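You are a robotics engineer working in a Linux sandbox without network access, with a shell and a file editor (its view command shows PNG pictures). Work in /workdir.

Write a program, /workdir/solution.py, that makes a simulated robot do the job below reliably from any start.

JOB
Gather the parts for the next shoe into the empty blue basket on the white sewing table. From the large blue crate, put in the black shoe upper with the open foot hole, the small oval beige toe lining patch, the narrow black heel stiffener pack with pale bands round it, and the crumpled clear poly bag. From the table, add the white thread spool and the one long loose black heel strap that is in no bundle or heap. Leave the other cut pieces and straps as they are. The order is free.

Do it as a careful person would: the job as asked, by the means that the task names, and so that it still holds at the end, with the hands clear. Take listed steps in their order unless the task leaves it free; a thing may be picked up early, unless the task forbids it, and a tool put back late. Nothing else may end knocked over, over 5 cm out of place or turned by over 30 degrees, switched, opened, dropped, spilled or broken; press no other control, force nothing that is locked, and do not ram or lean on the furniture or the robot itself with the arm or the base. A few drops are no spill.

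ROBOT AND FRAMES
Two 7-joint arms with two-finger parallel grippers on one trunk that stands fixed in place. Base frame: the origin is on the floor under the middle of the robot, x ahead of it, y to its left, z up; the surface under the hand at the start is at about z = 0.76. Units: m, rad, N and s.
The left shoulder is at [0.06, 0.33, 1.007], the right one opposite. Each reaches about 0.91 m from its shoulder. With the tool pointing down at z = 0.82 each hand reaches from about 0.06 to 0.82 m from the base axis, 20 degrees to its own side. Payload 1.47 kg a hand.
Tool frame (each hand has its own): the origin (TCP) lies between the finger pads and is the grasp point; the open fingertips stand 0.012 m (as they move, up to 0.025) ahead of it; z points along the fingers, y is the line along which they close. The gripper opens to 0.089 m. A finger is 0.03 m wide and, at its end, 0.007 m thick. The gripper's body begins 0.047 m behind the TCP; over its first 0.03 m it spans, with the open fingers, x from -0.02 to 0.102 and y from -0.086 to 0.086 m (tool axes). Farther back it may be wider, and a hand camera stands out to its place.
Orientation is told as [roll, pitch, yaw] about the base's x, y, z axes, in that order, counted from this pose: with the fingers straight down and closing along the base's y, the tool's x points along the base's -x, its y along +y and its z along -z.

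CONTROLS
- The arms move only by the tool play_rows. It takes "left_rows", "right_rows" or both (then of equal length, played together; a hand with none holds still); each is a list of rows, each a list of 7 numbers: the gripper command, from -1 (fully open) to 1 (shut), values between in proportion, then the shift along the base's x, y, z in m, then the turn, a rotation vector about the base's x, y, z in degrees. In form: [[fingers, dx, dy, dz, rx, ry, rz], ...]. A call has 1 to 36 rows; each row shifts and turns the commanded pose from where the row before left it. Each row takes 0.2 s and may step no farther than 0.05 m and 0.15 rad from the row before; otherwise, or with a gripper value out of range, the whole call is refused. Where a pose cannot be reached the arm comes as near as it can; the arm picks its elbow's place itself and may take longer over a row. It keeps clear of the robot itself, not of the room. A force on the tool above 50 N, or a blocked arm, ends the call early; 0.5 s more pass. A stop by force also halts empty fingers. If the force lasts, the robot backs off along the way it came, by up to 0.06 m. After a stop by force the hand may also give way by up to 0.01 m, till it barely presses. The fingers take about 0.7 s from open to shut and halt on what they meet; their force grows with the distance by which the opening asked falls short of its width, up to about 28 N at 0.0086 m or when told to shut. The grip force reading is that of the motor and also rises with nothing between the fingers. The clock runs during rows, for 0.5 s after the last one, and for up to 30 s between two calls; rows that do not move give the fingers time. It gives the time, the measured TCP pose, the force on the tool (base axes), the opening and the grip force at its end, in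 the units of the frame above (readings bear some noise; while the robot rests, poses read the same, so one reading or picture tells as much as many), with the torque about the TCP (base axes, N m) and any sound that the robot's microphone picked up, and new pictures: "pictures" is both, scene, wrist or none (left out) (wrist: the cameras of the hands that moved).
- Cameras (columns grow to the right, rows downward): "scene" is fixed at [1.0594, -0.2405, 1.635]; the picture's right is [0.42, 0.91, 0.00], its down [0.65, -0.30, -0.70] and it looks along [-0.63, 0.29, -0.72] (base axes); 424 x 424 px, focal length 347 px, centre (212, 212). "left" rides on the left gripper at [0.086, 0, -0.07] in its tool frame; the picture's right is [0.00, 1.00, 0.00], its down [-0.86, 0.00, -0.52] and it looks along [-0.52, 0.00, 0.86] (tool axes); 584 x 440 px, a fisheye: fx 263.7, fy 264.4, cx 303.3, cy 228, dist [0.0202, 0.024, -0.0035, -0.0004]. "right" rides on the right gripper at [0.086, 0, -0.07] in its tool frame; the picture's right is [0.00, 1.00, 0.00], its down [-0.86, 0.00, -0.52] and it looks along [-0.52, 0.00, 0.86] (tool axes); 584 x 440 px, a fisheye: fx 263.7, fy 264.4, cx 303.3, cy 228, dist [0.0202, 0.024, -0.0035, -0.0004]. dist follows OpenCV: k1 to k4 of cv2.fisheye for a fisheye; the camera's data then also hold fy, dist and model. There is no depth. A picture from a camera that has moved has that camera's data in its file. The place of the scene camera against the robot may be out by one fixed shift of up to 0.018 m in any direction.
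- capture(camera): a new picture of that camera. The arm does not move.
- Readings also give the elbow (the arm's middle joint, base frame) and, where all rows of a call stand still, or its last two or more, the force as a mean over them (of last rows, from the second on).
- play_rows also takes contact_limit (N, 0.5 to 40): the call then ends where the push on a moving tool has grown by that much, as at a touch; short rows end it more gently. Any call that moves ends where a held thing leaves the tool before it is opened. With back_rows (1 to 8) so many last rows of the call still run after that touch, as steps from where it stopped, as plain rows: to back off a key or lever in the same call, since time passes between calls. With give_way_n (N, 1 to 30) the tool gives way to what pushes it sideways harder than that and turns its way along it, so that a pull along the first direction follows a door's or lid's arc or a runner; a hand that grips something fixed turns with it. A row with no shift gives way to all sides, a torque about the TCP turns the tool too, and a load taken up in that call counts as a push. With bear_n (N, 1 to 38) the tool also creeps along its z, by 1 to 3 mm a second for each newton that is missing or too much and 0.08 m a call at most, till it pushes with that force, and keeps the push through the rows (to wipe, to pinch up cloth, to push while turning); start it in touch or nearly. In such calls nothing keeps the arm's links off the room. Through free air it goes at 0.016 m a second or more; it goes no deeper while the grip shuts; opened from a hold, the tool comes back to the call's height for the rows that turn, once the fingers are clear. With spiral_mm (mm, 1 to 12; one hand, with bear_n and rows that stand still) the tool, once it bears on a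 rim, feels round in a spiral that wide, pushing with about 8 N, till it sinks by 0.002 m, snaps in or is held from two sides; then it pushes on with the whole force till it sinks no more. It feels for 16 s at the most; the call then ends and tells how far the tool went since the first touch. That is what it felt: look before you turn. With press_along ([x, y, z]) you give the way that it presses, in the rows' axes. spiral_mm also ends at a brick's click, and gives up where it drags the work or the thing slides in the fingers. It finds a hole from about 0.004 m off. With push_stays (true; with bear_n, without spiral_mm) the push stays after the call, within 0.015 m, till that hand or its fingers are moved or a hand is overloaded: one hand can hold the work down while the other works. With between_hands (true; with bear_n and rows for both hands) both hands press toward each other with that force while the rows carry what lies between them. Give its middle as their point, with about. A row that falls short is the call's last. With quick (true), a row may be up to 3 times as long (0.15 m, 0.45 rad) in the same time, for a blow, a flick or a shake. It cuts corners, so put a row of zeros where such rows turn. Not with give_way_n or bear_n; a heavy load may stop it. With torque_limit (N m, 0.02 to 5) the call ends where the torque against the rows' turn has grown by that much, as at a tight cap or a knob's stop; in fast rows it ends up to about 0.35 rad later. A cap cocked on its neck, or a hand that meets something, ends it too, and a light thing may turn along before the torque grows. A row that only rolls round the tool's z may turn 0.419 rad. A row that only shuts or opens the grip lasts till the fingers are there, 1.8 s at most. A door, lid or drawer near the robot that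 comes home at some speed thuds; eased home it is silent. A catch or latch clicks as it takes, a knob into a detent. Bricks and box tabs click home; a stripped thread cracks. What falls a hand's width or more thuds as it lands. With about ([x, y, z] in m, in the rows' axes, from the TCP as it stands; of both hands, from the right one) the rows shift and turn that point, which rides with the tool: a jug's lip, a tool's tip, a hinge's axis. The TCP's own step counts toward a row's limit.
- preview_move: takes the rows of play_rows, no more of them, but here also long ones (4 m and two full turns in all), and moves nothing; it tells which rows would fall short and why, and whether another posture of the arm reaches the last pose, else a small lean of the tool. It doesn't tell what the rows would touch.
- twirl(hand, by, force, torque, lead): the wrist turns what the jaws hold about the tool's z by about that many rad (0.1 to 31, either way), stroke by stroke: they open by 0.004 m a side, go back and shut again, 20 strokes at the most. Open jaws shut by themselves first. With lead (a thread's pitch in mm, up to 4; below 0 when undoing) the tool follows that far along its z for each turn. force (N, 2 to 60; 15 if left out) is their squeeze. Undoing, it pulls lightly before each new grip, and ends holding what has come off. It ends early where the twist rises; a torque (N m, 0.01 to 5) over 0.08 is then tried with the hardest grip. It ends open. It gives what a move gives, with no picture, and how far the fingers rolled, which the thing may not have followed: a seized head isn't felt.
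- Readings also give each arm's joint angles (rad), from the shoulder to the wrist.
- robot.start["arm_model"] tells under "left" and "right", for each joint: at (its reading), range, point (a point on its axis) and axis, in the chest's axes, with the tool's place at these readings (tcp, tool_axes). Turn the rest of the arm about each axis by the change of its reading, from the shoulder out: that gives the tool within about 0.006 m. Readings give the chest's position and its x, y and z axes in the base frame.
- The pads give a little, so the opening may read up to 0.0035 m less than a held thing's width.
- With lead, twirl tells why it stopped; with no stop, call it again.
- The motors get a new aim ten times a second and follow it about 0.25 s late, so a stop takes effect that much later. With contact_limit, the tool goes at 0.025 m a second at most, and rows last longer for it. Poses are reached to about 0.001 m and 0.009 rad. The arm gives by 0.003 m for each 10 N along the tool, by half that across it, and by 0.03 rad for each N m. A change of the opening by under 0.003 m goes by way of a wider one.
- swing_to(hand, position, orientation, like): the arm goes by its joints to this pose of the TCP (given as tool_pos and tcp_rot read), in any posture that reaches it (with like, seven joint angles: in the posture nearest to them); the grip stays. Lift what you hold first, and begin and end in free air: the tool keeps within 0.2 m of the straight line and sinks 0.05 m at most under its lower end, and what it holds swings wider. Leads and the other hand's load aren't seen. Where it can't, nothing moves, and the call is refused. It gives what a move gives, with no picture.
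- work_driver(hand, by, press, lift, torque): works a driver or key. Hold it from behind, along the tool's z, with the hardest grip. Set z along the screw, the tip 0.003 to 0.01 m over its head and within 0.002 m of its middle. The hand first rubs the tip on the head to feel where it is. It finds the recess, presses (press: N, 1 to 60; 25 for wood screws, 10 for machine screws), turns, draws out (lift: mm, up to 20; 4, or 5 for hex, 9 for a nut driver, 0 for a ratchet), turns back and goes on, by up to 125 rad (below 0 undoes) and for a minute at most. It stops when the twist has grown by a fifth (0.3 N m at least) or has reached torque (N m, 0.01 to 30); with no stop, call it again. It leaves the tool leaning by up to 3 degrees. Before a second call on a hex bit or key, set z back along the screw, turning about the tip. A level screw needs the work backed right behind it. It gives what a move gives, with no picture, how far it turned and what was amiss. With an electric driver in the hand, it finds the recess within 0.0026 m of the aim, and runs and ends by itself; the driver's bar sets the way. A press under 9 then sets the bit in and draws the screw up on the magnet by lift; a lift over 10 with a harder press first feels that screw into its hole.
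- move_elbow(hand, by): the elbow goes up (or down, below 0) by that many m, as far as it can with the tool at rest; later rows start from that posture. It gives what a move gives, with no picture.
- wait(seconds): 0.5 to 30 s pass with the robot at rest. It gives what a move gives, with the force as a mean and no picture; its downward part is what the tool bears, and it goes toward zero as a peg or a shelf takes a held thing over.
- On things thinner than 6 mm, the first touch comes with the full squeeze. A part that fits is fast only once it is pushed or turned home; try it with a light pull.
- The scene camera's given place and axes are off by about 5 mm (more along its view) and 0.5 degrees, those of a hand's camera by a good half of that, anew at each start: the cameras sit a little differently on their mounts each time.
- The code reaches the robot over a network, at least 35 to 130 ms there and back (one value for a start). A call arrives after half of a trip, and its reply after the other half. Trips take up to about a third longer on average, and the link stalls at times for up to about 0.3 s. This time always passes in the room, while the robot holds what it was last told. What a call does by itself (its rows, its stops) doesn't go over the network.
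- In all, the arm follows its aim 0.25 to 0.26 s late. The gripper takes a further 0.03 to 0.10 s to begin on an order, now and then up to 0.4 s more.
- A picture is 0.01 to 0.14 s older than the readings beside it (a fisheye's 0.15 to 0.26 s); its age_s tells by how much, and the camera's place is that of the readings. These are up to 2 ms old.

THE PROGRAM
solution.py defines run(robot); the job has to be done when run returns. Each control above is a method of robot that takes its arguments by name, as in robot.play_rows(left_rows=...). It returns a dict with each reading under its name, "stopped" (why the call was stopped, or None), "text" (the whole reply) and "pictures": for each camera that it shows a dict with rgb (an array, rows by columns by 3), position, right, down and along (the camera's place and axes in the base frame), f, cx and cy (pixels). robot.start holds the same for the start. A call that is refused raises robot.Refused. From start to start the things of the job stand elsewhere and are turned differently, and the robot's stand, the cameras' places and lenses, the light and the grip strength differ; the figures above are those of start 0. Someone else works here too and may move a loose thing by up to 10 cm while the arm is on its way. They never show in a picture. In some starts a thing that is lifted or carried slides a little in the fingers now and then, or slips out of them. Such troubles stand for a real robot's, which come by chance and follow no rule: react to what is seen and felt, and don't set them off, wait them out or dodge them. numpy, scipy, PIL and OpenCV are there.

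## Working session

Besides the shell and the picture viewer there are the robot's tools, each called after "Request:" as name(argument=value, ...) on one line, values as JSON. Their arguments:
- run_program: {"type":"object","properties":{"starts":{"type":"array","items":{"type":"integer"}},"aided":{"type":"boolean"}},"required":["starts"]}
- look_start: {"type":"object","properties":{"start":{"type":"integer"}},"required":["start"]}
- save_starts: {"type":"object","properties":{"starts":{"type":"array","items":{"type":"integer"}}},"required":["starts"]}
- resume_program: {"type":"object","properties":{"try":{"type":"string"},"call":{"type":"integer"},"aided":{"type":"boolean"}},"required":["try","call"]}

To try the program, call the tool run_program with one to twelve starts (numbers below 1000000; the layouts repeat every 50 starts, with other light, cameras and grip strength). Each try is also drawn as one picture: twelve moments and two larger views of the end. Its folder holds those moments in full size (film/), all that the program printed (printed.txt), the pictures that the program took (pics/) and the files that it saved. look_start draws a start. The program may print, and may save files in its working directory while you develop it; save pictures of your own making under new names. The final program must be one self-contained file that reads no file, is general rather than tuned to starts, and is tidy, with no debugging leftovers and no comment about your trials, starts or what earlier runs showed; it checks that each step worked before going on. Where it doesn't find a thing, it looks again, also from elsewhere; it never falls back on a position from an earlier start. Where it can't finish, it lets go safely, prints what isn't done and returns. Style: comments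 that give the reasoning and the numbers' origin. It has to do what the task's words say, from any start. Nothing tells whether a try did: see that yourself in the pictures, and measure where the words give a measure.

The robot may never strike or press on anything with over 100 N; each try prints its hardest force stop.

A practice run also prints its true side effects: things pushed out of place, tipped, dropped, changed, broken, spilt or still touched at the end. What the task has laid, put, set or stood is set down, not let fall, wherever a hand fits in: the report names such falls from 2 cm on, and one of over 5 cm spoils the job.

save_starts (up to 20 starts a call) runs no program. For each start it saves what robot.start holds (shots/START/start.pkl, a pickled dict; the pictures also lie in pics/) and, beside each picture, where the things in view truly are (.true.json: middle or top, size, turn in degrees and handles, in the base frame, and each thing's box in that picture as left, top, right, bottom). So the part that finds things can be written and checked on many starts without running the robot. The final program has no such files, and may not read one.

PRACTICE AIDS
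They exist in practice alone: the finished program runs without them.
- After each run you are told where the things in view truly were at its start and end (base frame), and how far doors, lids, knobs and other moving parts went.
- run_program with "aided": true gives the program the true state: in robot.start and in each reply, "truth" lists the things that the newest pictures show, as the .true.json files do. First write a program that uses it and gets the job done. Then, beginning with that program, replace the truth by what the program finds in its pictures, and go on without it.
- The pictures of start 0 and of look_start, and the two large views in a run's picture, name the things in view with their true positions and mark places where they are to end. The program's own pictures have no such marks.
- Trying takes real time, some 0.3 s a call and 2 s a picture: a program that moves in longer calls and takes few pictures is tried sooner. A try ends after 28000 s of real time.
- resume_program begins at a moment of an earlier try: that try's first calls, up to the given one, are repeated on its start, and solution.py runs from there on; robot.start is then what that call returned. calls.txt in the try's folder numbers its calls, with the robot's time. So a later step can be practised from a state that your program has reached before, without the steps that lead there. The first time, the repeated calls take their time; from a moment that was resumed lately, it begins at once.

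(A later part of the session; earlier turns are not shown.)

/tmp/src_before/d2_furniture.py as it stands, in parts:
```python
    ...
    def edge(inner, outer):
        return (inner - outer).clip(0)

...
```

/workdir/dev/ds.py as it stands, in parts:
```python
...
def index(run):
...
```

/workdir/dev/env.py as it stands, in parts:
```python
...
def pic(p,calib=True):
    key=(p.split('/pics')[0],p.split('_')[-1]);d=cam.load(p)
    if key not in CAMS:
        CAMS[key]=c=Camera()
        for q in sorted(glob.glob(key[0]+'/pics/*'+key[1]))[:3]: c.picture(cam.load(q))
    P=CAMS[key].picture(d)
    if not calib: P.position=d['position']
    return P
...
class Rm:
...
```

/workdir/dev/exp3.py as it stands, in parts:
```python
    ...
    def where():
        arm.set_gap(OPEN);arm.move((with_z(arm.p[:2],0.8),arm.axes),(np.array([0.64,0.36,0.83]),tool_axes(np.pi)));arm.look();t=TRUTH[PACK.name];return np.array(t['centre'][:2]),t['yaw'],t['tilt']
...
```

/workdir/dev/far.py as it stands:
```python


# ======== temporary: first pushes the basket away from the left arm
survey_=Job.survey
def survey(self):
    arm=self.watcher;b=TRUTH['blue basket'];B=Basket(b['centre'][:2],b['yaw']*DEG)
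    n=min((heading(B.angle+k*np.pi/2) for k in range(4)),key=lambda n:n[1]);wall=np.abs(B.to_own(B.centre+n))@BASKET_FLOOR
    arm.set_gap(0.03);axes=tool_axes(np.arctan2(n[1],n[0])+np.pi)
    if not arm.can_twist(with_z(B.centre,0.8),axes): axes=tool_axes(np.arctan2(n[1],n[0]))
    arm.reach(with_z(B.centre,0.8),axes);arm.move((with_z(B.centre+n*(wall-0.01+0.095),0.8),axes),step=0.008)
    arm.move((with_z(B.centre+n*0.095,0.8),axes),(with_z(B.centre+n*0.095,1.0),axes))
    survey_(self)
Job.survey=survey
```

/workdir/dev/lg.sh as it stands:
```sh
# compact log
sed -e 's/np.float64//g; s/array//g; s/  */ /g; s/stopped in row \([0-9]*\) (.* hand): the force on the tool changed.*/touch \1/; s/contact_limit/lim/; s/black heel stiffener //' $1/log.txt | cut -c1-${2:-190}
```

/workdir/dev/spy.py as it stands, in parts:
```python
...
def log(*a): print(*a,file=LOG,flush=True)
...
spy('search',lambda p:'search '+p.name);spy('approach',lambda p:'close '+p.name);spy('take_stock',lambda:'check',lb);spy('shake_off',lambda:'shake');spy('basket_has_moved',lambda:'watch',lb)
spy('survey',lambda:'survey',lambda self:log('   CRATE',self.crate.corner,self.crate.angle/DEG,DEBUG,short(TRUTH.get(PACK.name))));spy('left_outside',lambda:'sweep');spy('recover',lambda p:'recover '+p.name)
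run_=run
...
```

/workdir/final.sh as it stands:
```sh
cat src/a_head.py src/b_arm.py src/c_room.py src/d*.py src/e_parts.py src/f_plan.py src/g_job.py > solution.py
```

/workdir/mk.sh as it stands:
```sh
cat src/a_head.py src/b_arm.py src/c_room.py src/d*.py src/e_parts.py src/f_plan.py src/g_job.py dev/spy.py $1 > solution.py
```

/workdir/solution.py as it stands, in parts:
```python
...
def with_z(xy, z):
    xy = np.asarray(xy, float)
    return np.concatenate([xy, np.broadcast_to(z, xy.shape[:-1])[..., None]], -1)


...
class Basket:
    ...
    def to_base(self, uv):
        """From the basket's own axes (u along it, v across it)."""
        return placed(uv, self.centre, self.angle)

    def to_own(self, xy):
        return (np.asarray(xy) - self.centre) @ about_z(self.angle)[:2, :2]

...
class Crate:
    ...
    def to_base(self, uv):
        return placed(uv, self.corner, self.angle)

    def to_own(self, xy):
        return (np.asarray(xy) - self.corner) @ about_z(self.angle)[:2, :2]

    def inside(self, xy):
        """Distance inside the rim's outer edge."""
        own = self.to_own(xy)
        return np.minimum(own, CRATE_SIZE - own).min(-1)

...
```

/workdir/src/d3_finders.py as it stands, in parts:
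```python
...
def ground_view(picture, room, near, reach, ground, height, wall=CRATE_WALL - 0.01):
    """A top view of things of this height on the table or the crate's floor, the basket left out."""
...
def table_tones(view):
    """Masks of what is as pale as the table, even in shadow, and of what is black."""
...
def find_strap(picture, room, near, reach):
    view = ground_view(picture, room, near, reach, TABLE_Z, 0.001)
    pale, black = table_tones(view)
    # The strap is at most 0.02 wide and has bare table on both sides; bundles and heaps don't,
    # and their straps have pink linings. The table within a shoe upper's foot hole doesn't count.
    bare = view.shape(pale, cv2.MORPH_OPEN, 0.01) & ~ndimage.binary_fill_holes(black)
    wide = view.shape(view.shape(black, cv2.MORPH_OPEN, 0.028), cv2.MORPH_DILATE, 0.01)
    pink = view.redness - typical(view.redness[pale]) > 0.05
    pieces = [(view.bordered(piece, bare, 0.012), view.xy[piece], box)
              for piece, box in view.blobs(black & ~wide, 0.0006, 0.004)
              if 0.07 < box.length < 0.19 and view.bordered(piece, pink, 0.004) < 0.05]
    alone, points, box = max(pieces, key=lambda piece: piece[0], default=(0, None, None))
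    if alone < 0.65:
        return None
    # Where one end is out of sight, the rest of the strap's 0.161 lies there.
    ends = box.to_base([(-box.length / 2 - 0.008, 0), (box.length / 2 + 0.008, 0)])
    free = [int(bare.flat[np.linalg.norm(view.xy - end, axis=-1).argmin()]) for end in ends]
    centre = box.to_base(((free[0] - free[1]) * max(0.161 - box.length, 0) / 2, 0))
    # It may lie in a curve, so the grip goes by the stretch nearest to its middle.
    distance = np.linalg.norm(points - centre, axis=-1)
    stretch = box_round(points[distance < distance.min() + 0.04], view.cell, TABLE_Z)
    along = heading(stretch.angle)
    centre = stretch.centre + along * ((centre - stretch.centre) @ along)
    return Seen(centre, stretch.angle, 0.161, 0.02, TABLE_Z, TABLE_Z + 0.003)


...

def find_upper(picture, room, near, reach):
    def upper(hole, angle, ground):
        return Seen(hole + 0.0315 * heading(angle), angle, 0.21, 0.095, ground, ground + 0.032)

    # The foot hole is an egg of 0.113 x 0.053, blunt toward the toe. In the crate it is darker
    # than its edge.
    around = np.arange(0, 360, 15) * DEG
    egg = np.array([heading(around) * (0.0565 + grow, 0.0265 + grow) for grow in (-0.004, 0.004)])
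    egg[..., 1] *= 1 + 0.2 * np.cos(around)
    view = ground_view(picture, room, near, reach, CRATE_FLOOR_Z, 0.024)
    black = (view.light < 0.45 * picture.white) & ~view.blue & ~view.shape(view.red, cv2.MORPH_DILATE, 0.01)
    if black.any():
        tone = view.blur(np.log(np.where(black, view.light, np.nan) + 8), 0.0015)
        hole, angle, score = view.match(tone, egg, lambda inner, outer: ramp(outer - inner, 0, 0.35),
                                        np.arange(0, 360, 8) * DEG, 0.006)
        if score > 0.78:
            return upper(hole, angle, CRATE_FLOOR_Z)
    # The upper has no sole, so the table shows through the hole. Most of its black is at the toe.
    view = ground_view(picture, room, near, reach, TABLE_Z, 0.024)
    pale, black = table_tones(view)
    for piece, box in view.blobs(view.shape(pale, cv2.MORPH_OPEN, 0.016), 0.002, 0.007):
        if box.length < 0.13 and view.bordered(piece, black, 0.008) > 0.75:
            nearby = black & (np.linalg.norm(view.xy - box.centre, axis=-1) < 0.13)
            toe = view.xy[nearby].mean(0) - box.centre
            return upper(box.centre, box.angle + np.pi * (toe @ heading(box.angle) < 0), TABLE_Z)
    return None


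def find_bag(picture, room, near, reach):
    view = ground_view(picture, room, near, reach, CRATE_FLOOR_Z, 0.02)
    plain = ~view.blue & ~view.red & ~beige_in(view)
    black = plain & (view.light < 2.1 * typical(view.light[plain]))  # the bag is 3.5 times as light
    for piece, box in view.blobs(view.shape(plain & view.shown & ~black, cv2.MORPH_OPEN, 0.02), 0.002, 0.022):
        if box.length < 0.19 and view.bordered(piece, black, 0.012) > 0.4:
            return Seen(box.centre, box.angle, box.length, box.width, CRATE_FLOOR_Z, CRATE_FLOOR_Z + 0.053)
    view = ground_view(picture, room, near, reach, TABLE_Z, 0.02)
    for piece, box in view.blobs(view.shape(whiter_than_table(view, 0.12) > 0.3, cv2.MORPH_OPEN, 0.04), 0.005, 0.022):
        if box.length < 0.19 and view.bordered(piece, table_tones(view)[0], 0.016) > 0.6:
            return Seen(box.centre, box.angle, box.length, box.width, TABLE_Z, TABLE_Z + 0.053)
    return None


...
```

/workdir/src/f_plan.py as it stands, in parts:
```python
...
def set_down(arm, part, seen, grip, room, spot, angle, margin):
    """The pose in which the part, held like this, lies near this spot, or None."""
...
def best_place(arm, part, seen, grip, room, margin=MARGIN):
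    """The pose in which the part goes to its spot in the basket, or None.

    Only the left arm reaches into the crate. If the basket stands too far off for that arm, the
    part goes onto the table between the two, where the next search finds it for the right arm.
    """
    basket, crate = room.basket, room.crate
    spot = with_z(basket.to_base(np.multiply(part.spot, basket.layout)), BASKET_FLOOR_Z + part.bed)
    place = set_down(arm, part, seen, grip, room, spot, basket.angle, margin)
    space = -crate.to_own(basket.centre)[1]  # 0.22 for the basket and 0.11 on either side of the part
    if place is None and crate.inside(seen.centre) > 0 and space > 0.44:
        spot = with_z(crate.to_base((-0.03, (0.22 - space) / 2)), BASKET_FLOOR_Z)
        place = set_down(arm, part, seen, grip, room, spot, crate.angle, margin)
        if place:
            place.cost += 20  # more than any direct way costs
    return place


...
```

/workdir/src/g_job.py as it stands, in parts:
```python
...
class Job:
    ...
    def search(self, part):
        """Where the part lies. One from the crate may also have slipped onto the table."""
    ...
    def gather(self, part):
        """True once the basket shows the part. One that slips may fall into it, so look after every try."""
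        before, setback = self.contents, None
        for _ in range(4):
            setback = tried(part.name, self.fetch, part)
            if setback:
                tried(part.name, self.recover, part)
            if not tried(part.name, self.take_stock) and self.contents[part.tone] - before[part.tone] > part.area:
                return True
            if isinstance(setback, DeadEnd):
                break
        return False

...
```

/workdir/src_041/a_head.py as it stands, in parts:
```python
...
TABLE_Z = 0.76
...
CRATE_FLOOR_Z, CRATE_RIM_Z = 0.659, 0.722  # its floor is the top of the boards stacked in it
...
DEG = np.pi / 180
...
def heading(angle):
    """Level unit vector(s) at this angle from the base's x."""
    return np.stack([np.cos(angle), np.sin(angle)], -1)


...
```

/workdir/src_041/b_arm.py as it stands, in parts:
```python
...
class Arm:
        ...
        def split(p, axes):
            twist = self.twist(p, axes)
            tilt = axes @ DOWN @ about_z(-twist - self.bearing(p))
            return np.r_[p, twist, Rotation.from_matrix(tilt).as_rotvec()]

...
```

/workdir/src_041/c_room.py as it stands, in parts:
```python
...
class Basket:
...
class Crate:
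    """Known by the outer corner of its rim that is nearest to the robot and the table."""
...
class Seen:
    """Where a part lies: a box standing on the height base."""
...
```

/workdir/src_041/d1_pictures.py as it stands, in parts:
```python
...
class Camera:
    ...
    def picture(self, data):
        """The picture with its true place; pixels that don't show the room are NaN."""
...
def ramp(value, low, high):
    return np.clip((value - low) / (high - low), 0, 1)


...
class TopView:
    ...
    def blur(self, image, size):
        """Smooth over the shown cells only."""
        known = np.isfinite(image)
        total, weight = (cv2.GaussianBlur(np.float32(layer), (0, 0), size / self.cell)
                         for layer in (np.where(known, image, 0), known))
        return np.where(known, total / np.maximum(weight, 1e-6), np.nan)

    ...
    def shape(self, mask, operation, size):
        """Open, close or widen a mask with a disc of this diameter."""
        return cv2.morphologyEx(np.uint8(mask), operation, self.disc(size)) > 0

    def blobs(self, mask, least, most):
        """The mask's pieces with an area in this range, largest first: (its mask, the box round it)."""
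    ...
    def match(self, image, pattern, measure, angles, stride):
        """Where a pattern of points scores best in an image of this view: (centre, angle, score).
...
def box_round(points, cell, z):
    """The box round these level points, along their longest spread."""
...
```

View /workdir/viz/u.png

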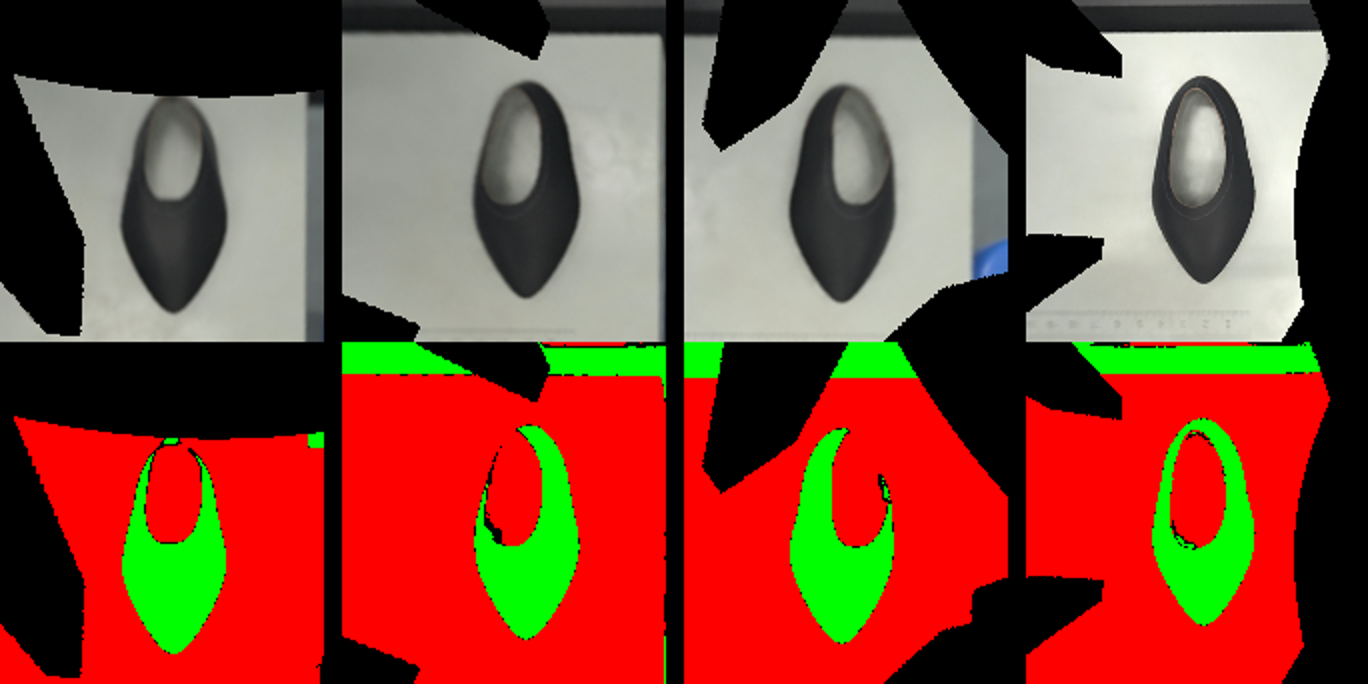

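```bash
cd /workdir && python3 - <<'E'
p='src/d3_finders.py';s=open(p).read()
old=s[s.index("def find_upper("):s.index("def find_bag(")]
new='''def find_upper(picture, room, near, reach):
    # The foot hole is an egg of 0.113 x 0.053, blunt toward the toe and darker than its edge.
    around = np.arange(0, 360, 15) * DEG
    egg = np.array([heading(around) * (0.0565 + grow, 0.0265 + grow) for grow in (-0.004, 0.004)])
    egg[..., 1] *= 1 + 0.2 * np.cos(around)
    view = ground_view(picture, room, near, reach, CRATE_FLOOR_Z, 0.024)
    black = (view.light < 0.45 * picture.white) & ~view.blue & ~view.shape(view.red, cv2.MORPH_DILATE, 0.01)
    if black.any():
        tone = view.blur(np.log(np.where(black, view.light, np.nan) + 8), 0.0015)
        hole, angle, score = view.match(tone, egg, lambda inner, outer: ramp(outer - inner, 0, 0.35),
                                        np.arange(0, 360, 8) * DEG, 0.006)
        if score > 0.78:
            return Seen(hole + 0.0315 * heading(angle), angle, 0.21, 0.095, CRATE_FLOOR_Z, CRATE_FLOOR_Z + 0.032)
    return find_upper_on_table(picture, room, near, reach)


def find_upper_on_table(picture, room, near, reach):
    """It has no sole, so the table shows through the hole, behind the solid black toe."""
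    view = ground_view(picture, room, near, reach, TABLE_Z, 0.02)
    pale, black = table_tones(view)
    for piece, _ in view.blobs(black, 0.007, 0.014):
        corners = cv2.convexHull(cv2.findNonZero(np.uint8(piece)))
        whole = cv2.fillConvexPoly(np.zeros(piece.shape, np.uint8), corners, 1) > 0
        hole, toe = view.shape(whole & pale, cv2.MORPH_OPEN, 0.03), view.shape(piece, cv2.MORPH_OPEN, 0.06)
        box = box_round(view.xy[whole], view.cell, TABLE_Z)
        if 0.18 < box.length < 0.24 and box.width < 0.12 and hole.any() and toe.any():
            backward = (view.xy[toe].mean(0) - box.centre) @ heading(box.angle) < 0
            return Seen(box.centre, box.angle + np.pi * backward, 0.21, 0.095, TABLE_Z, TABLE_Z + 0.032)
    return None


'''
s=s.replace(old,new)
a='''    # and their straps have pink linings.
    bare = view.shape(pale, cv2.MORPH_OPEN, 0.01)
'''
b='''    # and their straps have pink linings. The table within a shoe upper's foot hole doesn't count.
    bare = view.shape(pale, cv2.MORPH_OPEN, 0.01) & ~ndimage.binary_fill_holes(black)
'''
assert b in s;s=s.replace(b,a);open(p,'w').write(s)
E
cat > /tmp/a.py <<'E'
exec(open('dev/env.py').read())
d='runs/042_start509/pics/';room=Rm(Basket((0.396,-0.475),177*DEG),Crate((0.41,0.118),0.))
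for f,near,reach in(('179_left',(0.62,-0.03),0.42),('184_left',(0.43,-0.02),0.42),('192_left',(0.5,-0.19),0.42),('233_left',(0.62,-0.03),0.42),('287_left',(0.62,-0.03),0.42),('301_right',(0.37,-0.07),0.24),('305_right',(0.37,-0.07),0.24)):
    P=pic(d+f+'.png');s=find_upper(P,room,np.array(near),reach)
    print(f,s and (s.centre.round(3),round(s.angle/DEG)))
# false hits over all stored search/sweep/close pictures
import re,os
n=0
for d in sorted(glob.glob('runs/03[789]_*')+glob.glob('runs/040_*')+['runs/042_start531']):
    if not os.path.exists(d+'/log.txt') or not os.path.exists(d+'/pics'): continue
    L=open(d+'/log.txt').read().split('\n');cr=[l for l in L if 'CRATE' in l]
    if not cr: continue
    c=np.array(re.search(r'\[(.*?)\]',cr[0]).group(1).split(),float)
    bl=[l for l in L if 'BASKET' in l][-1];m=re.search(r'\[(.*?)\] (\S+)',bl);room=Rm(Basket(np.array(m.group(1).split(),float),float(m.group(2))*DEG),Crate(c,0.))
    fs=sorted(f for f in os.listdir(d+'/pics') if f.endswith('.png') and 'scene' not in f);tr=[t for t in map(json.loads,open(d+'/truth.jsonl')) if t['cam']!='scene']
    for f,t in zip(fs,tr):
        if t['label'].split()[0] in('search','sweep','close'):
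            n+=1;s=find_upper_on_table(pic(d+'/pics/'+f),room,np.array(t['position'][:2]),0.42)
            if s: print('HIT',d,f,t['label'],s.centre)
print(n)
E
python3 /tmp/a.py
```

```text
179_left (array([ 0.407, -0.068]), 359)
184_left (array([ 0.388, -0.058]), 358)
192_left (array([ 0.391, -0.081]), 1)
233_left None
287_left (array([ 0.407, -0.067]), 360)
301_right (array([ 0.379, -0.064]), 1)
305_right (array([ 0.384, -0.066]), 0)
262
```

```bash
cd /workdir && python3 - <<'E'
p='src/d3_finders.py';s=open(p).read()
a='''    view = ground_view(picture, room, near, reach, TABLE_Z, 0.02)
    pale, black = table_tones(view)
    for piece, _ in'''
assert a in s;open(p,'w').write(s.replace(a,a.replace('0.02)','0.01)')))
E
python3 /tmp/a.py; sed -i 's/wall-0.01+0.095/wall-0.01+0.055/; s/n\*0.095/n*0.07/g' dev/far.py; sed -i "s/log('   CRATE',self.crate.corner,self.crate.angle\/DEG,/self.crate and log('   CRATE',self.crate.corner,self.crate.angle\/DEG,/" dev/spy.py; sh mk.sh dev/far.py; python3 -m py_compile solution.py
```

```text
179_left (array([ 0.398, -0.068]), 359)
184_left (array([ 0.385, -0.064]), 358)
192_left (array([ 0.387, -0.075]), 1)
233_left None
287_left (array([ 0.398, -0.068]), 360)
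301_right (array([ 0.379, -0.067]), 1)
305_right (array([ 0.382, -0.067]), 0)
262
```

Request:
run_program(starts=[565,559,568], aided=true)

```text
start 565: the program ran to its end; ended at 530 s after 259 calls; force stops 0; side effects: basket done was pushed out of place; picture: runs/043_start565/film.png
truly, at the start (base frame, m): shoe upper middle [0.536, 0.403, 0.674]; blue basket middle [0.382, -0.377, 0.813], turned 74.0 degrees; toe lining patch middle [0.648, 0.194, 0.719]; black heel stiffener pack middle [0.679, 0.197, 0.689], turned -90.0 degrees; empty poly bag middle [0.78, 0.28, 0.676]; white thread spool middle [0.579, -0.052, 0.789], turned 23.0 degrees; long loose heel strap middle [0.616, -0.054, 0.761]
truly, at the end (base frame, m): shoe upper middle [0.4, -0.476, 0.776]; blue basket middle [0.351, -0.487, 0.813], turned 74.0 degrees; toe lining patch middle [0.373, -0.507, 0.767]; black heel stiffener pack middle [0.326, -0.451, 0.795], turned 164.0 degrees; empty poly bag middle [0.405, -0.459, 0.802]; white thread spool middle [0.289, -0.58, 0.79], turned 23.0 degrees; cut quarter piece middle [0.71, 0.44, 0.662]; cut quarter piece middle [0.675, 0.45, 0.661]; cut quarter piece middle [0.715, 0.43, 0.66]; cut quarter piece middle [0.69, 0.49, 0.664]; red basket middle [0.988, 0.324, 0.829], turned -27.0 degrees; cut quarter piece middle [0.71, 0.5, 0.661]; black insole board pack middle [0.626, 0.4, 0.617], turned -90.0 degrees; cut quarter piece middle [0.68, 0.52, 0.66]; sole-shaped cloth blank middle [0.975, 0.339, 0.768]; cut quarter piece middle [0.7, 0.53, 0.662]
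truly, parts that move: presser lifter turns from 0 (shut) to 60 (open) degrees: -0 at the start, -0 to -0 on the way, -0 at the end; eye guard turns from 0 (shut) to 80 (open) degrees: 0 at the start, 0 to 0 on the way, 0 at the end; thread tension knob turns from -60 (shut) to 60 (open) degrees: 0 at the start, 0 to 0 on the way, 0 at the end; pre-tension knob turns from -60 (shut) to 60 (open) degrees: 0 at the start, 0 to 0 on the way, 0 at the end; needle bar slides from 0 (shut) to 32 (open) mm: 0 at the start, 0 to 0 on the way, 0 at the end; presser roller turns from 0 (shut) to 360 (open) degrees: 0 at the start, 0 to 0 on the way, 0 at the end; bobbin slide plate slides from 0 (shut) to 31 (open) mm: 0 at the start, 0 to 0 on the way, 0 at the end; presser bar slides from 0 (shut) to 13 (open) mm: -0 at the start, -0 to -0 on the way, -0 at the end
All six parts are in the basket.
wall 1381

start 559: the program ran to its end; ended at 578 s after 290 calls; force stops 0; side effects: basket done was pushed out of place; picture: runs/043_start559/film.png
truly, at the start (base frame, m): shoe upper middle [0.536, 0.403, 0.674]; blue basket middle [0.404, -0.321, 0.813], turned 177.0 degrees; toe lining patch middle [0.648, 0.194, 0.719]; black heel stiffener pack middle [0.679, 0.197, 0.689], turned -90.0 degrees; empty poly bag middle [0.78, 0.28, 0.676]; white thread spool middle [0.576, -0.098, 0.786], turned 176.0 degrees; long loose heel strap middle [0.616, -0.054, 0.761]
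truly, at the end (base frame, m): shoe upper middle [0.376, -0.479, 0.776]; blue basket middle [0.399, -0.437, 0.813], turned 177.0 degrees; toe lining patch middle [0.4, -0.505, 0.774]; black heel stiffener pack middle [0.371, -0.402, 0.795], turned -93.0 degrees; empty poly bag middle [0.353, -0.471, 0.8]; white thread spool middle [0.509, -0.409, 0.79], turned -4.0 degrees; long loose heel strap middle [0.387, -0.5, 0.768]; cut quarter piece middle [0.71, 0.44, 0.662]; cut quarter piece middle [0.715, 0.43, 0.66]; cut quarter piece middle [0.675, 0.45, 0.661]; cut quarter piece middle [0.69, 0.49, 0.664]; red basket middle [0.988, 0.324, 0.829], turned -27.0 degrees; cut quarter piece middle [0.71, 0.5, 0.661]; black insole board pack middle [0.626, 0.4, 0.617], turned -90.0 degrees; cut quarter piece middle [0.68, 0.52, 0.66]; sole-shaped cloth blank middle [0.975, 0.339, 0.768]
truly, parts that move: eye guard turns from 0 (shut) to 80 (open) degrees: 0 at the start, 0 to 0 on the way, 0 at the end; presser lifter turns from 0 (shut) to 60 (open) degrees: -0 at the start, -0 to -0 on the way, -0 at the end; thread tension knob turns from -60 (shut) to 60 (open) degrees: 0 at the start, 0 to 0 on the way, 0 at the end; pre-tension knob turns from -60 (shut) to 60 (open) degrees: 0 at the start, 0 to 0 on the way, 0 at the end; needle bar slides from 0 (shut) to 32 (open) mm: 0 at the start, 0 to 0 on the way, 0 at the end; presser roller turns from 0 (shut) to 360 (open) degrees: 0 at the start, 0 to 0 on the way, 0 at the end; presser bar slides from 0 (shut) to 13 (open) mm: -0 at the start, -0 to -0 on the way, -0 at the end; bobbin slide plate slides from 0 (shut) to 31 (open) mm: 0 at the start, 0 to 0 on the way, 0 at the end
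black heel stiffener pack: a finger met something on the way down
black heel stiffener pack: stopped in row 7 (right hand): the held thing left the tool; the commanded pose is now the measured one
All six parts are in the basket.
wall 1497

start 568: the program ran to its end; ended at 420 s after 205 calls; force stops 0; side effects: basket done was pushed out of place; picture: runs/043_start568/film.png
truly, at the start (base frame, m): shoe upper middle [0.536, 0.403, 0.674]; blue basket middle [0.363, -0.358, 0.813], turned 74.0 degrees; toe lining patch middle [0.648, 0.194, 0.719]; black heel stiffener pack middle [0.679, 0.197, 0.689], turned -90.0 degrees; empty poly bag middle [0.78, 0.28, 0.676]; white thread spool middle [0.58, 0.032, 0.786], turned -57.0 degrees; long loose heel strap middle [0.616, -0.054, 0.761]
truly, at the end (base frame, m): shoe upper middle [0.368, -0.449, 0.776]; blue basket middle [0.321, -0.46, 0.813], turned 76.0 degrees; toe lining patch middle [0.347, -0.482, 0.769]; black heel stiffener pack middle [0.294, -0.417, 0.795], turned 163.0 degrees; empty poly bag middle [0.372, -0.431, 0.8]; white thread spool middle [0.259, -0.558, 0.79], turned -37.0 degrees; cut quarter piece middle [0.71, 0.44, 0.662]; cut quarter piece middle [0.715, 0.43, 0.66]; cut quarter piece middle [0.675, 0.45, 0.661]; red basket middle [0.988, 0.324, 0.829], turned -27.0 degrees; cut quarter piece middle [0.69, 0.49, 0.664]; cut quarter piece middle [0.71, 0.5, 0.661]; black insole board pack middle [0.626, 0.4, 0.617], turned -90.0 degrees; cut quarter piece middle [0.68, 0.52, 0.66]; sole-shaped cloth blank middle [0.975, 0.339, 0.768]; cut quarter piece middle [0.7, 0.53, 0.662]
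truly, parts that move: presser lifter turns from 0 (shut) to 60 (open) degrees: -0 at the start, -0 to -0 on the way, -0 at the end; eye guard turns from 0 (shut) to 80 (open) degrees: 0 at the start, 0 to 0 on the way, 0 at the end; thread tension knob turns from -60 (shut) to 60 (open) degrees: 0 at the start, 0 to 0 on the way, 0 at the end; pre-tension knob turns from -60 (shut) to 60 (open) degrees: 0 at the start, 0 to 0 on the way, 0 at the end; needle bar slides from 0 (shut) to 32 (open) mm: 0 at the start, 0 to 0 on the way, 0 at the end; presser roller turns from 0 (shut) to 360 (open) degrees: 0 at the start, 0 to 0 on the way, 0 at the end; bobbin slide plate slides from 0 (shut) to 31 (open) mm: 0 at the start, 0 to 0 on the way, 0 at the end; presser bar slides from 0 (shut) to 13 (open) mm: -0 at the start, -0 to -0 on the way, -0 at the end
long loose heel strap: stopped in row 14 (right hand): the held thing left the tool; the commanded pose is now the measured one
All six parts are in the basket.
wall 1112
```

```bash
cd /workdir && sh dev/lg.sh runs/043_start559 250 | awk '/approach close pack/{n++} n>=2 && n<=4' | grep -v "swin\|BASKET\|watch\|'pictures'" | cut -c1-220 | head -70
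```

```text
== approach close pack
== search search pack
194 388.1 play l 1 [0.6479 0.3085 0.9953] [ -0. 10. 180.] F [-0.2, 0.0, -0.4] gap 0.0883 0.1 q [-0.1 0.2 0.1 1.7 -0.1 1. 0.1] 
 FIND pack (([ 0.4897, -0.0415]), 1, 0.19, 0.066, 0.76, False) {} true {'centre': [0.389, -0.047, 0.79], 'yaw': -90.0, 'tilt': 0}
199 396.8 play r 2 [ 0.4897 -0.0413 0.9303] [ 0. 0. -179.] F [1.5, 0.0, 0.5] gap 0.0888 0.1 q [ 1.4 0.3 -0.9 1.9 0.3 1.1 0.4] 
 FIND pack (([ 0.4055, -0.0471]), 0, 0.19, 0.066, 0.76, False) {} true {'centre': [0.389, -0.047, 0.79], 'yaw': -90.0, 'tilt': 0}
201 398.9 play r 2 [ 0.4894 -0.0418 1.0001] [ -0. 0. -179.] F [-0.1, 0.3, 0.2] gap 0.0888 0.0 q [ 1.5 0.2 -1. 1.8 0.2 1.2 0.4] 
203 402.9 play r 2 [ 0.4055 -0.0469 0.9303] [ 0. 0. -179.] F [0.6, -0.3, 0.4] gap 0.0888 0.1 q [-0.4 -0.1 1.1 2.2 0.1 1. 0.6] 
 FIND pack (([ 0.3769, -0.0471]), 1, 0.19, 0.066, 0.76, False) {} true {'centre': [0.389, -0.047, 0.79], 'yaw': -90.0, 'tilt': 0}
205 405.8 play r 6 [ 0.3771 -0.0467 0.8492] [ 0. 0. -179.] F [0.1, -0.3, -0.7] gap 0.0888 0.0 q [-0.4 0.1 1.1 2.4 -0.1 0.7 0.8] 
206 407.4 play r 8 {'lim': 4} [ 0.3766 -0.0472 0.8323] [ 0. 0. -179.] F [-0.5, -0.8, 0.9] gap 0.0888 0.0 q [-0.4 0.2 1.1 2.4 -0.2 0.7 0.9] touch 5
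== recover recover pack
207 408.8 play r 4 [ 0.3768 -0.0471 0.8325] [ 0. 0. -179.] F [1.1, 0.1, -0.5] gap 0.0888 0.0 q [-0.4 0.2 1.1 2.4 -0.2 0.7 0.9] 
208 410.8 play r 7 [ 0.3769 -0.0479 0.9994] [ 0. 0. -179.] F [-0.6, -0.4, 0.1] gap 0.0888 0.0 q [-0.3 -0.3 1. 2.1 0.3 1.2 0.5] 
== take_stock check
== approach close pack
== search search pack
213 419.5 play l 1 [0.6479 0.309 0.9952] [ 0. 10. -180.] F [-0.2, 0.1, 0.0] gap 0.0885 0.1 q [-0.1 0.2 0.1 1.7 -0.1 1. 0.1] 
 FIND pack (([ 0.4543, -0.0178]), 2, 0.19, 0.066, 0.76, False) {} true {'centre': [0.452, -0.022, 0.79], 'yaw': -89.0, 'tilt': 0}
218 429.0 play r 2 [ 0.454 -0.0179 0.9309] [ -0. -0. -178.] F [-0.2, -0.1, 0.0] gap 0.0888 0.0 q [ 1.6 0.3 -1. 2. 0.3 1.1 0.4] 
 FIND pack (([ 0.4473, -0.021 ]), 1, 0.19, 0.066, 0.76, False) {} true {'centre': [0.452, -0.022, 0.79], 'yaw': -89.0, 'tilt': 0}
220 431.6 play r 5 [ 0.4473 -0.021 0.8499] [ 0. -0. -179.] F [0.1, 1.0, 0.1] gap 0.0888 0.1 q [ 1.6 0.4 -0.9 2.1 0.4 0.9 0.4] 
221 433.8 play r 8 {'lim': 4} [ 0.4467 -0.0208 0.8104] [ 0. -0. -179.] F [0.3, 0.0, -0.3] gap 0.0888 0.1 q [ 1.5 0.5 -0.8 2.1 0.5 0.8 0.3] 
222 435.5 play r 1 [ 0.4469 -0.0209 0.8106] [ 0. 0. -179.] F [-1.0, 0.3, 0.7] gap 0.0654 24.5 q [ 1.5 0.5 -0.8 2.1 0.5 0.8 0.3] 
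223 437.1 play r 5 [ 0.447 -0.0199 0.8697] [ 0. -0. -179.] F [-0.4, -0.7, -3.1] gap 0.0654 24.9 q [ 1.6 0.3 -1. 2.1 0.4 0.9 0.4] 
224 439.0 play r 12 [ 0.4235 -0.1425 0.9413] [ -0. 0. -175.] F [2.7, -2.8, -0.6] gap 0.0 20.2 q [ 1.6 -0.4 -1. 2.3 -0.3 1.1 0.7] stopped in row 7 (right hand): the held thing left the tool; the commanded pose is now the
== recover recover pack
225 441.2 play r 4 [ 0.4218 -0.1377 0.9416] [ 0. 1. -175.] F [0.0, -0.8, 0.5] gap 0.0885 0.1 q [ 1.6 -0.3 -1. 2.3 -0.3 1.1 0.7] 
226 442.4 play r 3 [ 0.4217 -0.137 1.0004] [ 0. 1. -175.] F [-0.2, 0.9, -0.7] gap 0.0885 0.1 q [ 1.6 -0.4 -0.9 2.2 -0.4 1.2 0.7] 
== take_stock check
== approach close pack
== search search pack
231 452.1 play l 1 [0.6477 0.3092 0.9955] [ -0. 10. -180.] F [0.8, -0.7, 0.2] gap 0.0886 0.0 q [-0.1 0.2 0.1 1.7 -0.1 1. 0.1] 
 FIND pack (([ 0.4646, -0.0152]), 3, 0.19, 0.066, 0.76, False) {} true {'centre': [0.449, -0.018, 0.79], 'yaw': -89.0, 'tilt': 0}
236 461.1 play r 2 [ 0.4654 -0.0171 0.9295] [ 0. -0. -176.] F [0.1, 0.6, -0.4] gap 0.0885 0.0 q [ 1.6 0.3 -1. 1.9 0.3 1.1 0.4] 
 FIND pack (([ 0.4445, -0.018 ]), 1, 0.19, 0.066, 0.76, False) {} true {'centre': [0.449, -0.018, 0.79], 'yaw': -89.0, 'tilt': 0}
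238 463.7 play r 5 [ 0.4445 -0.0194 0.8488] [ 0. -0. -179.] F [0.4, -0.7, -0.6] gap 0.0885 0.2 q [ 1.5 0.4 -0.9 2.1 0.4 0.9 0.4] 
239 465.9 play r 8 {'lim': 4} [ 0.4447 -0.0173 0.8102] [ 0. -0. -179.] F [0.8, 0.0, 0.1] gap 0.0885 0.1 q [ 1.5 0.5 -0.8 2.1 0.5 0.8 0.3] 
240 467.4 play r 1 [ 0.4445 -0.0182 0.8105] [ -0. 0. -179.] F [-0.2, 0.3, 0.9] gap 0.0653 24.3 q [ 1.5 0.5 -0.8 2.1 0.5 0.8 0.3] 
241 469.0 play r 5 [ 0.4451 -0.0187 0.8707] [ -0. -0. -179.] F [-1.3, -1.2, -3.9] gap 0.0653 24.4 q [ 1.6 0.3 -1. 2.1 0.3 0.9 0.4] 
242 472.8 play r 12 [ 0.3654 -0.4017 0.941 ] [ 0. 0. 177.] F [-0.2, -0.1, -3.1] gap 0.0653 24.6 q [ 0.9 -0.9 -0.9 2.5 -0.7 1.4 0.5] 
244 479.2 play r 21 {'lim': 4} [ 0.3658 -0.4017 0.8397] [ 0. 0. 177.] F [-0.4, 1.1, -3.5] gap 0.0653 24.7 q [ 1. -0.8 -1.2 2.7 -0.9 1.1 0.5] 
245 481.2 play r 15 {'lim': 4} [ 0.3661 -0.4024 0.8156] [ 0. 0. 177.] F [0.1, -0.5, -1.0] gap 0.0653 24.7 q [ 1. -0.8 -1.3 2.7 -1. 1. 0.6] touch 7
247 483.7 play r 4 [ 0.366 -0.4025 0.8157] [ -0. 0. 177.] F [-0.1, 0.8, -0.6] gap 0.0798 0.0 q [ 1. -0.8 -1.3 2.7 -1. 1. 0.5] 
248 485.5 play r 6 [ 0.3652 -0.4021 0.8901] [ -0. 0. 177.] F [0.6, 0.4, -0.1] gap 0.0798 0.1 q [ 0.9 -0.9 -1.1 2.6 -0.8 1.2 0.5] 
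== take_stock check
249 486.8 play r 3 [ 0.3657 -0.4021 0.9988] [ -0. 0. 177.] F [-0.1, -0.2, -0.4] gap 0.0891 0.0 q [ 0.9 -0.9 -0.8 2.4 -0.6 1.5 0.4] 
== approach close empty poly bag
== search search empty poly bag
254 495.1 play l 1 [0.6469 0.3089 0.996 ] [ 0. 10. -180.] F [0.1, -0.1, -0.4] gap 0.0887 0.1 q [-0.1 0.2 0.1 1.7 -0. 1. 0.1] 
 FIND empty poly bag (([0.7575, 0.2979]), 161, (0.134), (0.103), 0.659, False) {} true {'centre': [0.768, 0.296, 0.677], 'top_z': 0.713}
257 499.7 play l 5 [0.7221 0.3075 0.8222] [ 0. 16. 140.] F [1.0, -0.2, -0.1] gap 0.0887 0.1 q [-0.2 0.7 0.2 1.6 0.1 0.7 -0.8] 
 FIND empty poly bag (([0.7602, 0.2847]), 147, (0.159), (0.1), 0.659, False) {} true {'centre': [0.768, 0.296, 0.677], 'top_z': 0.713}
259 503.4 play l 5 [0.7218 0.3067 0.9993] [ 0. 16. 140.] F [0.2, -0.5, 1.0] gap 0.0883 0.2 q [-0.2 0.5 0.3 1.4 0.1 1.1 -0.7] 
261 508.4 play l 5 [0.7326 0.2739 0.8219] [ 0. 24. -100.] F [0.5, -0.9, 0.0] gap 0.0883 0.0 q [ 0.4 0.9 -0.4 1.2 -0.1 1.1 1.7] 
 FIND empty poly bag (([0.761 , 0.2987]), 179, (0.132), (0.097), 0.659, False) {} true {'centre': [0.768, 0.296, 0.677], 'top_z': 0.713}
263 511.2 play l 5 [0.7329 0.2742 1.0006] [ 2. 24. -99.] F [0.1, 1.1, 0.9] gap 0.0883 0.0 q [ 0.4 0.8 -0.4 0.9 -0.1 1.4 1.6] 
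265 517.9 play l 5 [0.7358 0.3026 0.8216] [ -0. -24. 40.] F [0.1, -0.4, -0.1] gap 0.0885 0.1 q [ 0.3 0.7 -0.2 1.6 -0.3 0.6 -2.1] 
 FIND empty poly bag (([0.7717, 0.2941]), 175, (0.159), (0.114), 0.659, False) {} true {'centre': [0.768, 0.296, 0.677], 'top_z': 0.713}
267 521.7 play l 9 [0.7484 0.2988 0.7472] [ 0. -24. 20.] F [0.3, -0.2, 0.8] gap 0.0693 0.0 q [ 0.2 0.8 -0.1 1.6 -0.3 0.3 -2.4] 
268 525.2 play l 16 {'lim': 3} [0.7481 0.2987 0.6832] [ 0. -24. 20.] F [0.2, -0.4, 0.6] gap 0.0693 0.1 q [ 0.2 1. -0.1 1.6 -0.3 0.2 -2.4] touch 15
269 531.8 play l 6 {'bear_n': 2} [0.746 0.2982 0.6886] [ 0. -24. 20.] F [1.6, -0.3, 3.1] gap 0.0023 10.4 q [ 0.2 1. -0.1 1.6 -0.3 0.2 -2.4] 
270 534.7 play l 11 [0.666 0.2982 0.7468] [ 0. -24. 20.] F [-0.3, 0.0, -0.4] gap 0.002 9.7 q [ 0.2 0.6 -0.2 2. -0.4 0.2 -2.3] 
271 542.5 play l 36 [ 0.4797 -0.1723 1.0407] [ 21. 25. 148.] F [-0.4, -1.0, 0.7] gap 0.002 9.6 q [ 0.6 0.3 0.2 1.7 0.3 0.7 -0. ] 
272 546.9 play l 18 [ 0.3587 -0.4753 1.041 ] [ 41. -42. -143.] F [0.2, 0.3, -0.3] gap 0.0018 9.6 q [1.1 1. 0.1 0.8 0.6 0.5 1.7] 
274 555.7 play l 36 {'lim': 4} [ 0.3804 -0.4614 0.8677] [ 31. -39. -137.] F [0.0, -0.3, -0.3] gap 0.0018 9.5 q [1.1 1.2 0.1 0.8 0.6 0.5 1.6] 
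275 557.2 play l 5 {'lim': 4} [ 0.3805 -0.461 0.8425] [ 31. -39. -136.] F [-0.5, 0.1, -0.2] gap 0.0018 9.5 q [1.1 1.2 0.2 0.8 0.6 0.5 1.6] 
277 558.9 play l 1 [ 0.3804 -0.4609 0.8462] [ 31. -39. -137.] F [0.5, -0.3, -0.5] gap 0.0018 9.4 q [1.1 1.2 0.2 0.8 0.6 0.5 1.6] 
278 560.7 play l 4 [ 0.3803 -0.4609 0.846 ] [ 31. -39. -137.] F [-0.5, 1.0, -0.5] gap 0.0596 0.1 q [1.1 1.2 0.2 0.8 0.6 0.5 1.6] 
279 562.6 play l 6 [ 0.381 -0.4605 0.9202] [ 31. -39. -137.] F [0.7, 0.3, -0.1] gap 0.0596 0.0 q [1.1 1.1 0.1 0.8 0.6 0.6 1.7] 
```

```bash
cd /workdir && python3 - <<'E'
p='src/f_plan.py';s=open(p).read()
old=s[s.index("    space = -crate.to_own"):s.index("        place = set_down(arm, part, seen, grip, room, spot, crate.angle")]
new='''    between = -crate.to_own(basket.centre)[1] - 0.22  # the basket's corners are 0.22 from its middle
    if place is None and crate.inside(seen.centre) > 0 and between > 0.22:  # room for a part and a hand
        spot = with_z(crate.to_base((-0.03, -between / 2)), TABLE_Z)
'''
open(p,'w').write(s.replace(old,new))
p='src/g_job.py';s=open(p).read()
a='''        before, setback = self.contents, None
        for _ in range(4):'''
assert a in s;s=s.replace(a,'''        before = self.contents
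        for _ in range(5):''')
open(p,'w').write(s)
E
diff -r src_041 src | grep -c '^[<>]'; sed -n 54,96p src/f_plan.py; sh final.sh; python3 -m py_compile solution.py; awk 'length>120{print FNR": "length}' solution.py; python3 dev/cover.py 200 7 1 patch upper pack; python3 dev/plan_test.py patch | grep -c FAIL; md5sum solution.py
```

```text
72
def set_down(arm, part, seen, grip, room, spot, angle, margin):
    """The pose in which the part, held like this, lies near this spot, or None."""
    long_part = part in (STRAP, UPPER, PACK)  # these lie along that angle; the others fit any way round
    turns = angle - seen.angle + np.array([0, np.pi]) if long_part else np.arange(0, 360, 20) * DEG
    options = np.array([(du, dv, turn) for du in steps(0.012, 0.012) for dv in steps(0.016, 0.008) for turn in turns])
    turn = about_z(options[:, 2])
    p = spot + with_z(placed(options[:, :2], 0, angle), 0.0) + turn @ (grip.p - with_z(seen.centre, seen.base))
    axes, lean = arm.leaned(p + 0.02 * UP, turn @ grip.axes)
    cost = (lean / max(part.tip, 10 * DEG)) ** 2 + (np.hypot(*options[:, :2].T) / 0.012) ** 2
    cost += 0.1 * np.abs(arm.twist(p, axes) - arm.twist(grip.p, grip.axes))
    if part is BAG:  # keep its film from being pinched between a fingertip and the hard pack
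        tips = room.basket.to_own((p + fingertip(0) * axes[..., 2])[:, :2]) * room.basket.layout
        cost += 4 * (tips[:, 1] > -0.025)
    gap = release_gap(part, seen, grip)
    cost += crowding(room.hand_clearance(arm, p, axes, gap), margin)
    cost[(lean > part.tip + 1e-6) | ~arm.can_twist(p, axes)] = np.inf
    best = np.argmin(cost)
    return Pose(p[best], axes[best], gap, cost[best]) if np.isfinite(cost[best]) else None


def best_place(arm, part, seen, grip, room, margin=MARGIN):
    """The pose in which the part goes to its spot in the basket, or None.

    Only the left arm reaches into the crate. If the basket stands too far off for that arm, the
    part goes onto the table between the two, where the next search finds it for the right arm.
    """
    basket, crate = room.basket, room.crate
    spot = with_z(basket.to_base(np.multiply(part.spot, basket.layout)), BASKET_FLOOR_Z + part.bed)
    place = set_down(arm, part, seen, grip, room, spot, basket.angle, margin)
    between = -crate.to_own(basket.centre)[1] - 0.22  # the basket's corners are 0.22 from its middle
    if place is None and crate.inside(seen.centre) > 0 and between > 0.22:  # room for a part and a hand
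        spot = with_z(crate.to_base((-0.03, -between / 2)), TABLE_Z)
        place = set_down(arm, part, seen, grip, room, spot, crate.angle, margin)
        if place:
            place.cost += 20  # more than any direct way costs
    return place


def best_grip(arms, part, seen, room):
    """(arm, grip) that serves best for both taking and placing. The first arm is preferred."""
    best, least = None, np.inf
    for extra, arm in enumerate(arms):
        options = [grip for pinch in part.pinches for grip in grips(arm, part, pinch, seen, room)]
toe lining patch 0 of 200 (no grip: 0) cost [ 3.3  3.8 22.8] t max 0.0
shoe upper 0 of 200 (no grip: 0) cost [3.3 3.5 5.1] t max 0.1
black heel stiffener pack 0 of 200 (no grip: 0) cost [ 6.1  6.5 25.3] t max 0.0
0
ee2ac7d83a482b99962e55fe9c421eac  solution.py
```

Request:
run_program(starts=[586,587])

```text
start 586: the program ran to its end; ended at 330 s after 157 calls; force stops 0; side effects: none; picture: runs/044_start586/film.png
truly, at the start (base frame, m): shoe upper middle [0.536, 0.403, 0.674]; blue basket middle [0.374, -0.256, 0.813], turned -157.0 degrees; toe lining patch middle [0.648, 0.194, 0.719]; black heel stiffener pack middle [0.679, 0.197, 0.689], turned -90.0 degrees; empty poly bag middle [0.78, 0.28, 0.676]; white thread spool middle [0.576, 0.037, 0.786], turned 150.0 degrees; long loose heel strap middle [0.616, -0.054, 0.761]
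truly, at the end (base frame, m): shoe upper middle [0.401, -0.284, 0.776]; blue basket middle [0.374, -0.256, 0.813], turned -157.0 degrees; toe lining patch middle [0.381, -0.26, 0.766]; black heel stiffener pack middle [0.328, -0.235, 0.795], turned 114.0 degrees; empty poly bag middle [0.358, -0.3, 0.812]; white thread spool middle [0.458, -0.183, 0.79], turned 50.0 degrees; long loose heel strap middle [0.372, -0.347, 0.768]; cut quarter piece middle [0.71, 0.44, 0.662]; cut quarter piece middle [0.715, 0.43, 0.66]; cut quarter piece middle [0.675, 0.45, 0.661]; red basket middle [0.988, 0.324, 0.829], turned -27.0 degrees; cut quarter piece middle [0.69, 0.49, 0.664]; cut quarter piece middle [0.71, 0.5, 0.661]; black insole board pack middle [0.626, 0.4, 0.617], turned -90.0 degrees; cut quarter piece middle [0.68, 0.52, 0.66]; sole-shaped cloth blank middle [0.975, 0.339, 0.768]
truly, parts that move: stitch length dial turns from -60 (shut) to 60 (open) degrees: 0 at the start, 0 to 0 on the way, 0 at the end; pre-tension knob turns from -60 (shut) to 60 (open) degrees: 0 at the start, 0 to 0 on the way, 0 at the end; presser lifter turns from 0 (shut) to 60 (open) degrees: -0 at the start, -0 to -0 on the way, -0 at the end; thread tension knob turns from -60 (shut) to 60 (open) degrees: 0 at the start, 0 to 0 on the way, 0 at the end; green sew key slides from 0 (shut) to 2 (open) mm: -0 at the start, -0 to -0 on the way, -0 at the end; counter reset key slides from 0 (shut) to 2 (open) mm: -0 at the start, -0 to -0 on the way, -0 at the end; eye guard turns from 0 (shut) to 80 (open) degrees: 0 at the start, 0 to 0 on the way, 0 at the end; needle bar slides from 0 (shut) to 32 (open) mm: 0 at the start, 0 to 0 on the way, 0 at the end
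All six parts are in the basket.

start 587: the program ran to its end; ended at 325 s after 159 calls; force stops 0; side effects: none; picture: runs/044_start587/film.png
truly, at the start (base frame, m): shoe upper middle [0.536, 0.453, 0.674]; blue basket middle [0.372, -0.263, 0.813], turned 18.0 degrees; toe lining patch middle [0.648, 0.244, 0.719]; black heel stiffener pack middle [0.679, 0.247, 0.689], turned -90.0 degrees; empty poly bag middle [0.78, 0.33, 0.676]; white thread spool middle [0.533, -0.023, 0.788], turned 69.0 degrees; long loose heel strap middle [0.617, -0.002, 0.761]; eye guard middle [0.673, -0.363, 0.988], turned to 0.0 degrees (shut 0.0, open 80.0); needle bar middle [0.722, -0.362, 1.016], slid to 0.0 (shut 0.0, open 0.032); pre-tension knob middle [0.654, -0.427, 1.115], turned to 0.0 degrees (shut -60.0, open 60.0); thread tension knob middle [0.651, -0.428, 1.062], turned to 0.0 degrees (shut -60.0, open 60.0); pink-lined heel strap middle [0.732, -0.069, 0.778]; presser bar middle [0.738, -0.354, 0.994], slid to -0.0 (shut 0.0, open 0.013); pink-lined heel strap middle [0.732, -0.051, 0.773]; pink-lined heel strap middle [0.735, -0.053, 0.776]; pink-lined heel strap middle [0.735, -0.066, 0.773]
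truly, at the end (base frame, m): shoe upper middle [0.398, -0.292, 0.776]; blue basket middle [0.372, -0.263, 0.813], turned 18.0 degrees; black heel stiffener pack middle [0.337, -0.235, 0.795], turned -72.0 degrees; empty poly bag middle [0.335, -0.328, 0.808]; white thread spool middle [0.461, -0.2, 0.79], turned -93.0 degrees; long loose heel strap middle [0.369, -0.354, 0.768]; cut quarter piece middle [0.71, 0.49, 0.662]; cut quarter piece middle [0.715, 0.48, 0.66]; cut quarter piece middle [0.675, 0.5, 0.661]; red basket middle [0.988, 0.374, 0.829], turned -27.0 degrees; cut quarter piece middle [0.69, 0.54, 0.664]; cut quarter piece middle [0.71, 0.55, 0.661]; black insole board pack middle [0.626, 0.45, 0.617], turned -90.0 degrees; cut quarter piece middle [0.68, 0.57, 0.66]; sole-shaped cloth blank middle [0.975, 0.389, 0.768]; cut quarter piece middle [0.7, 0.58, 0.662]
truly, parts that move: eye guard turns from 0 (shut) to 80 (open) degrees: 0 at the start, 0 to 0 on the way, 0 at the end; needle bar slides from 0 (shut) to 32 (open) mm: 0 at the start, 0 to 0 on the way, 0 at the end; pre-tension knob turns from -60 (shut) to 60 (open) degrees: 0 at the start, 0 to 0 on the way, 0 at the end; thread tension knob turns from -60 (shut) to 60 (open) degrees: 0 at the start, 0 to 0 on the way, 0 at the end; presser bar slides from 0 (shut) to 13 (open) mm: -0 at the start, -0 to -0 on the way, -0 at the end; presser lifter turns from 0 (shut) to 60 (open) degrees: -0 at the start, -0 to -0 on the way, -0 at the end; stitch length dial turns from -60 (shut) to 60 (open) degrees: 0 at the start, 0 to 0 on the way, 0 at the end; speed dial turns from -60 (shut) to 60 (open) degrees: -60 at the start, -60 to -60 on the way, -60 at the end
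All six parts are in the basket.
```

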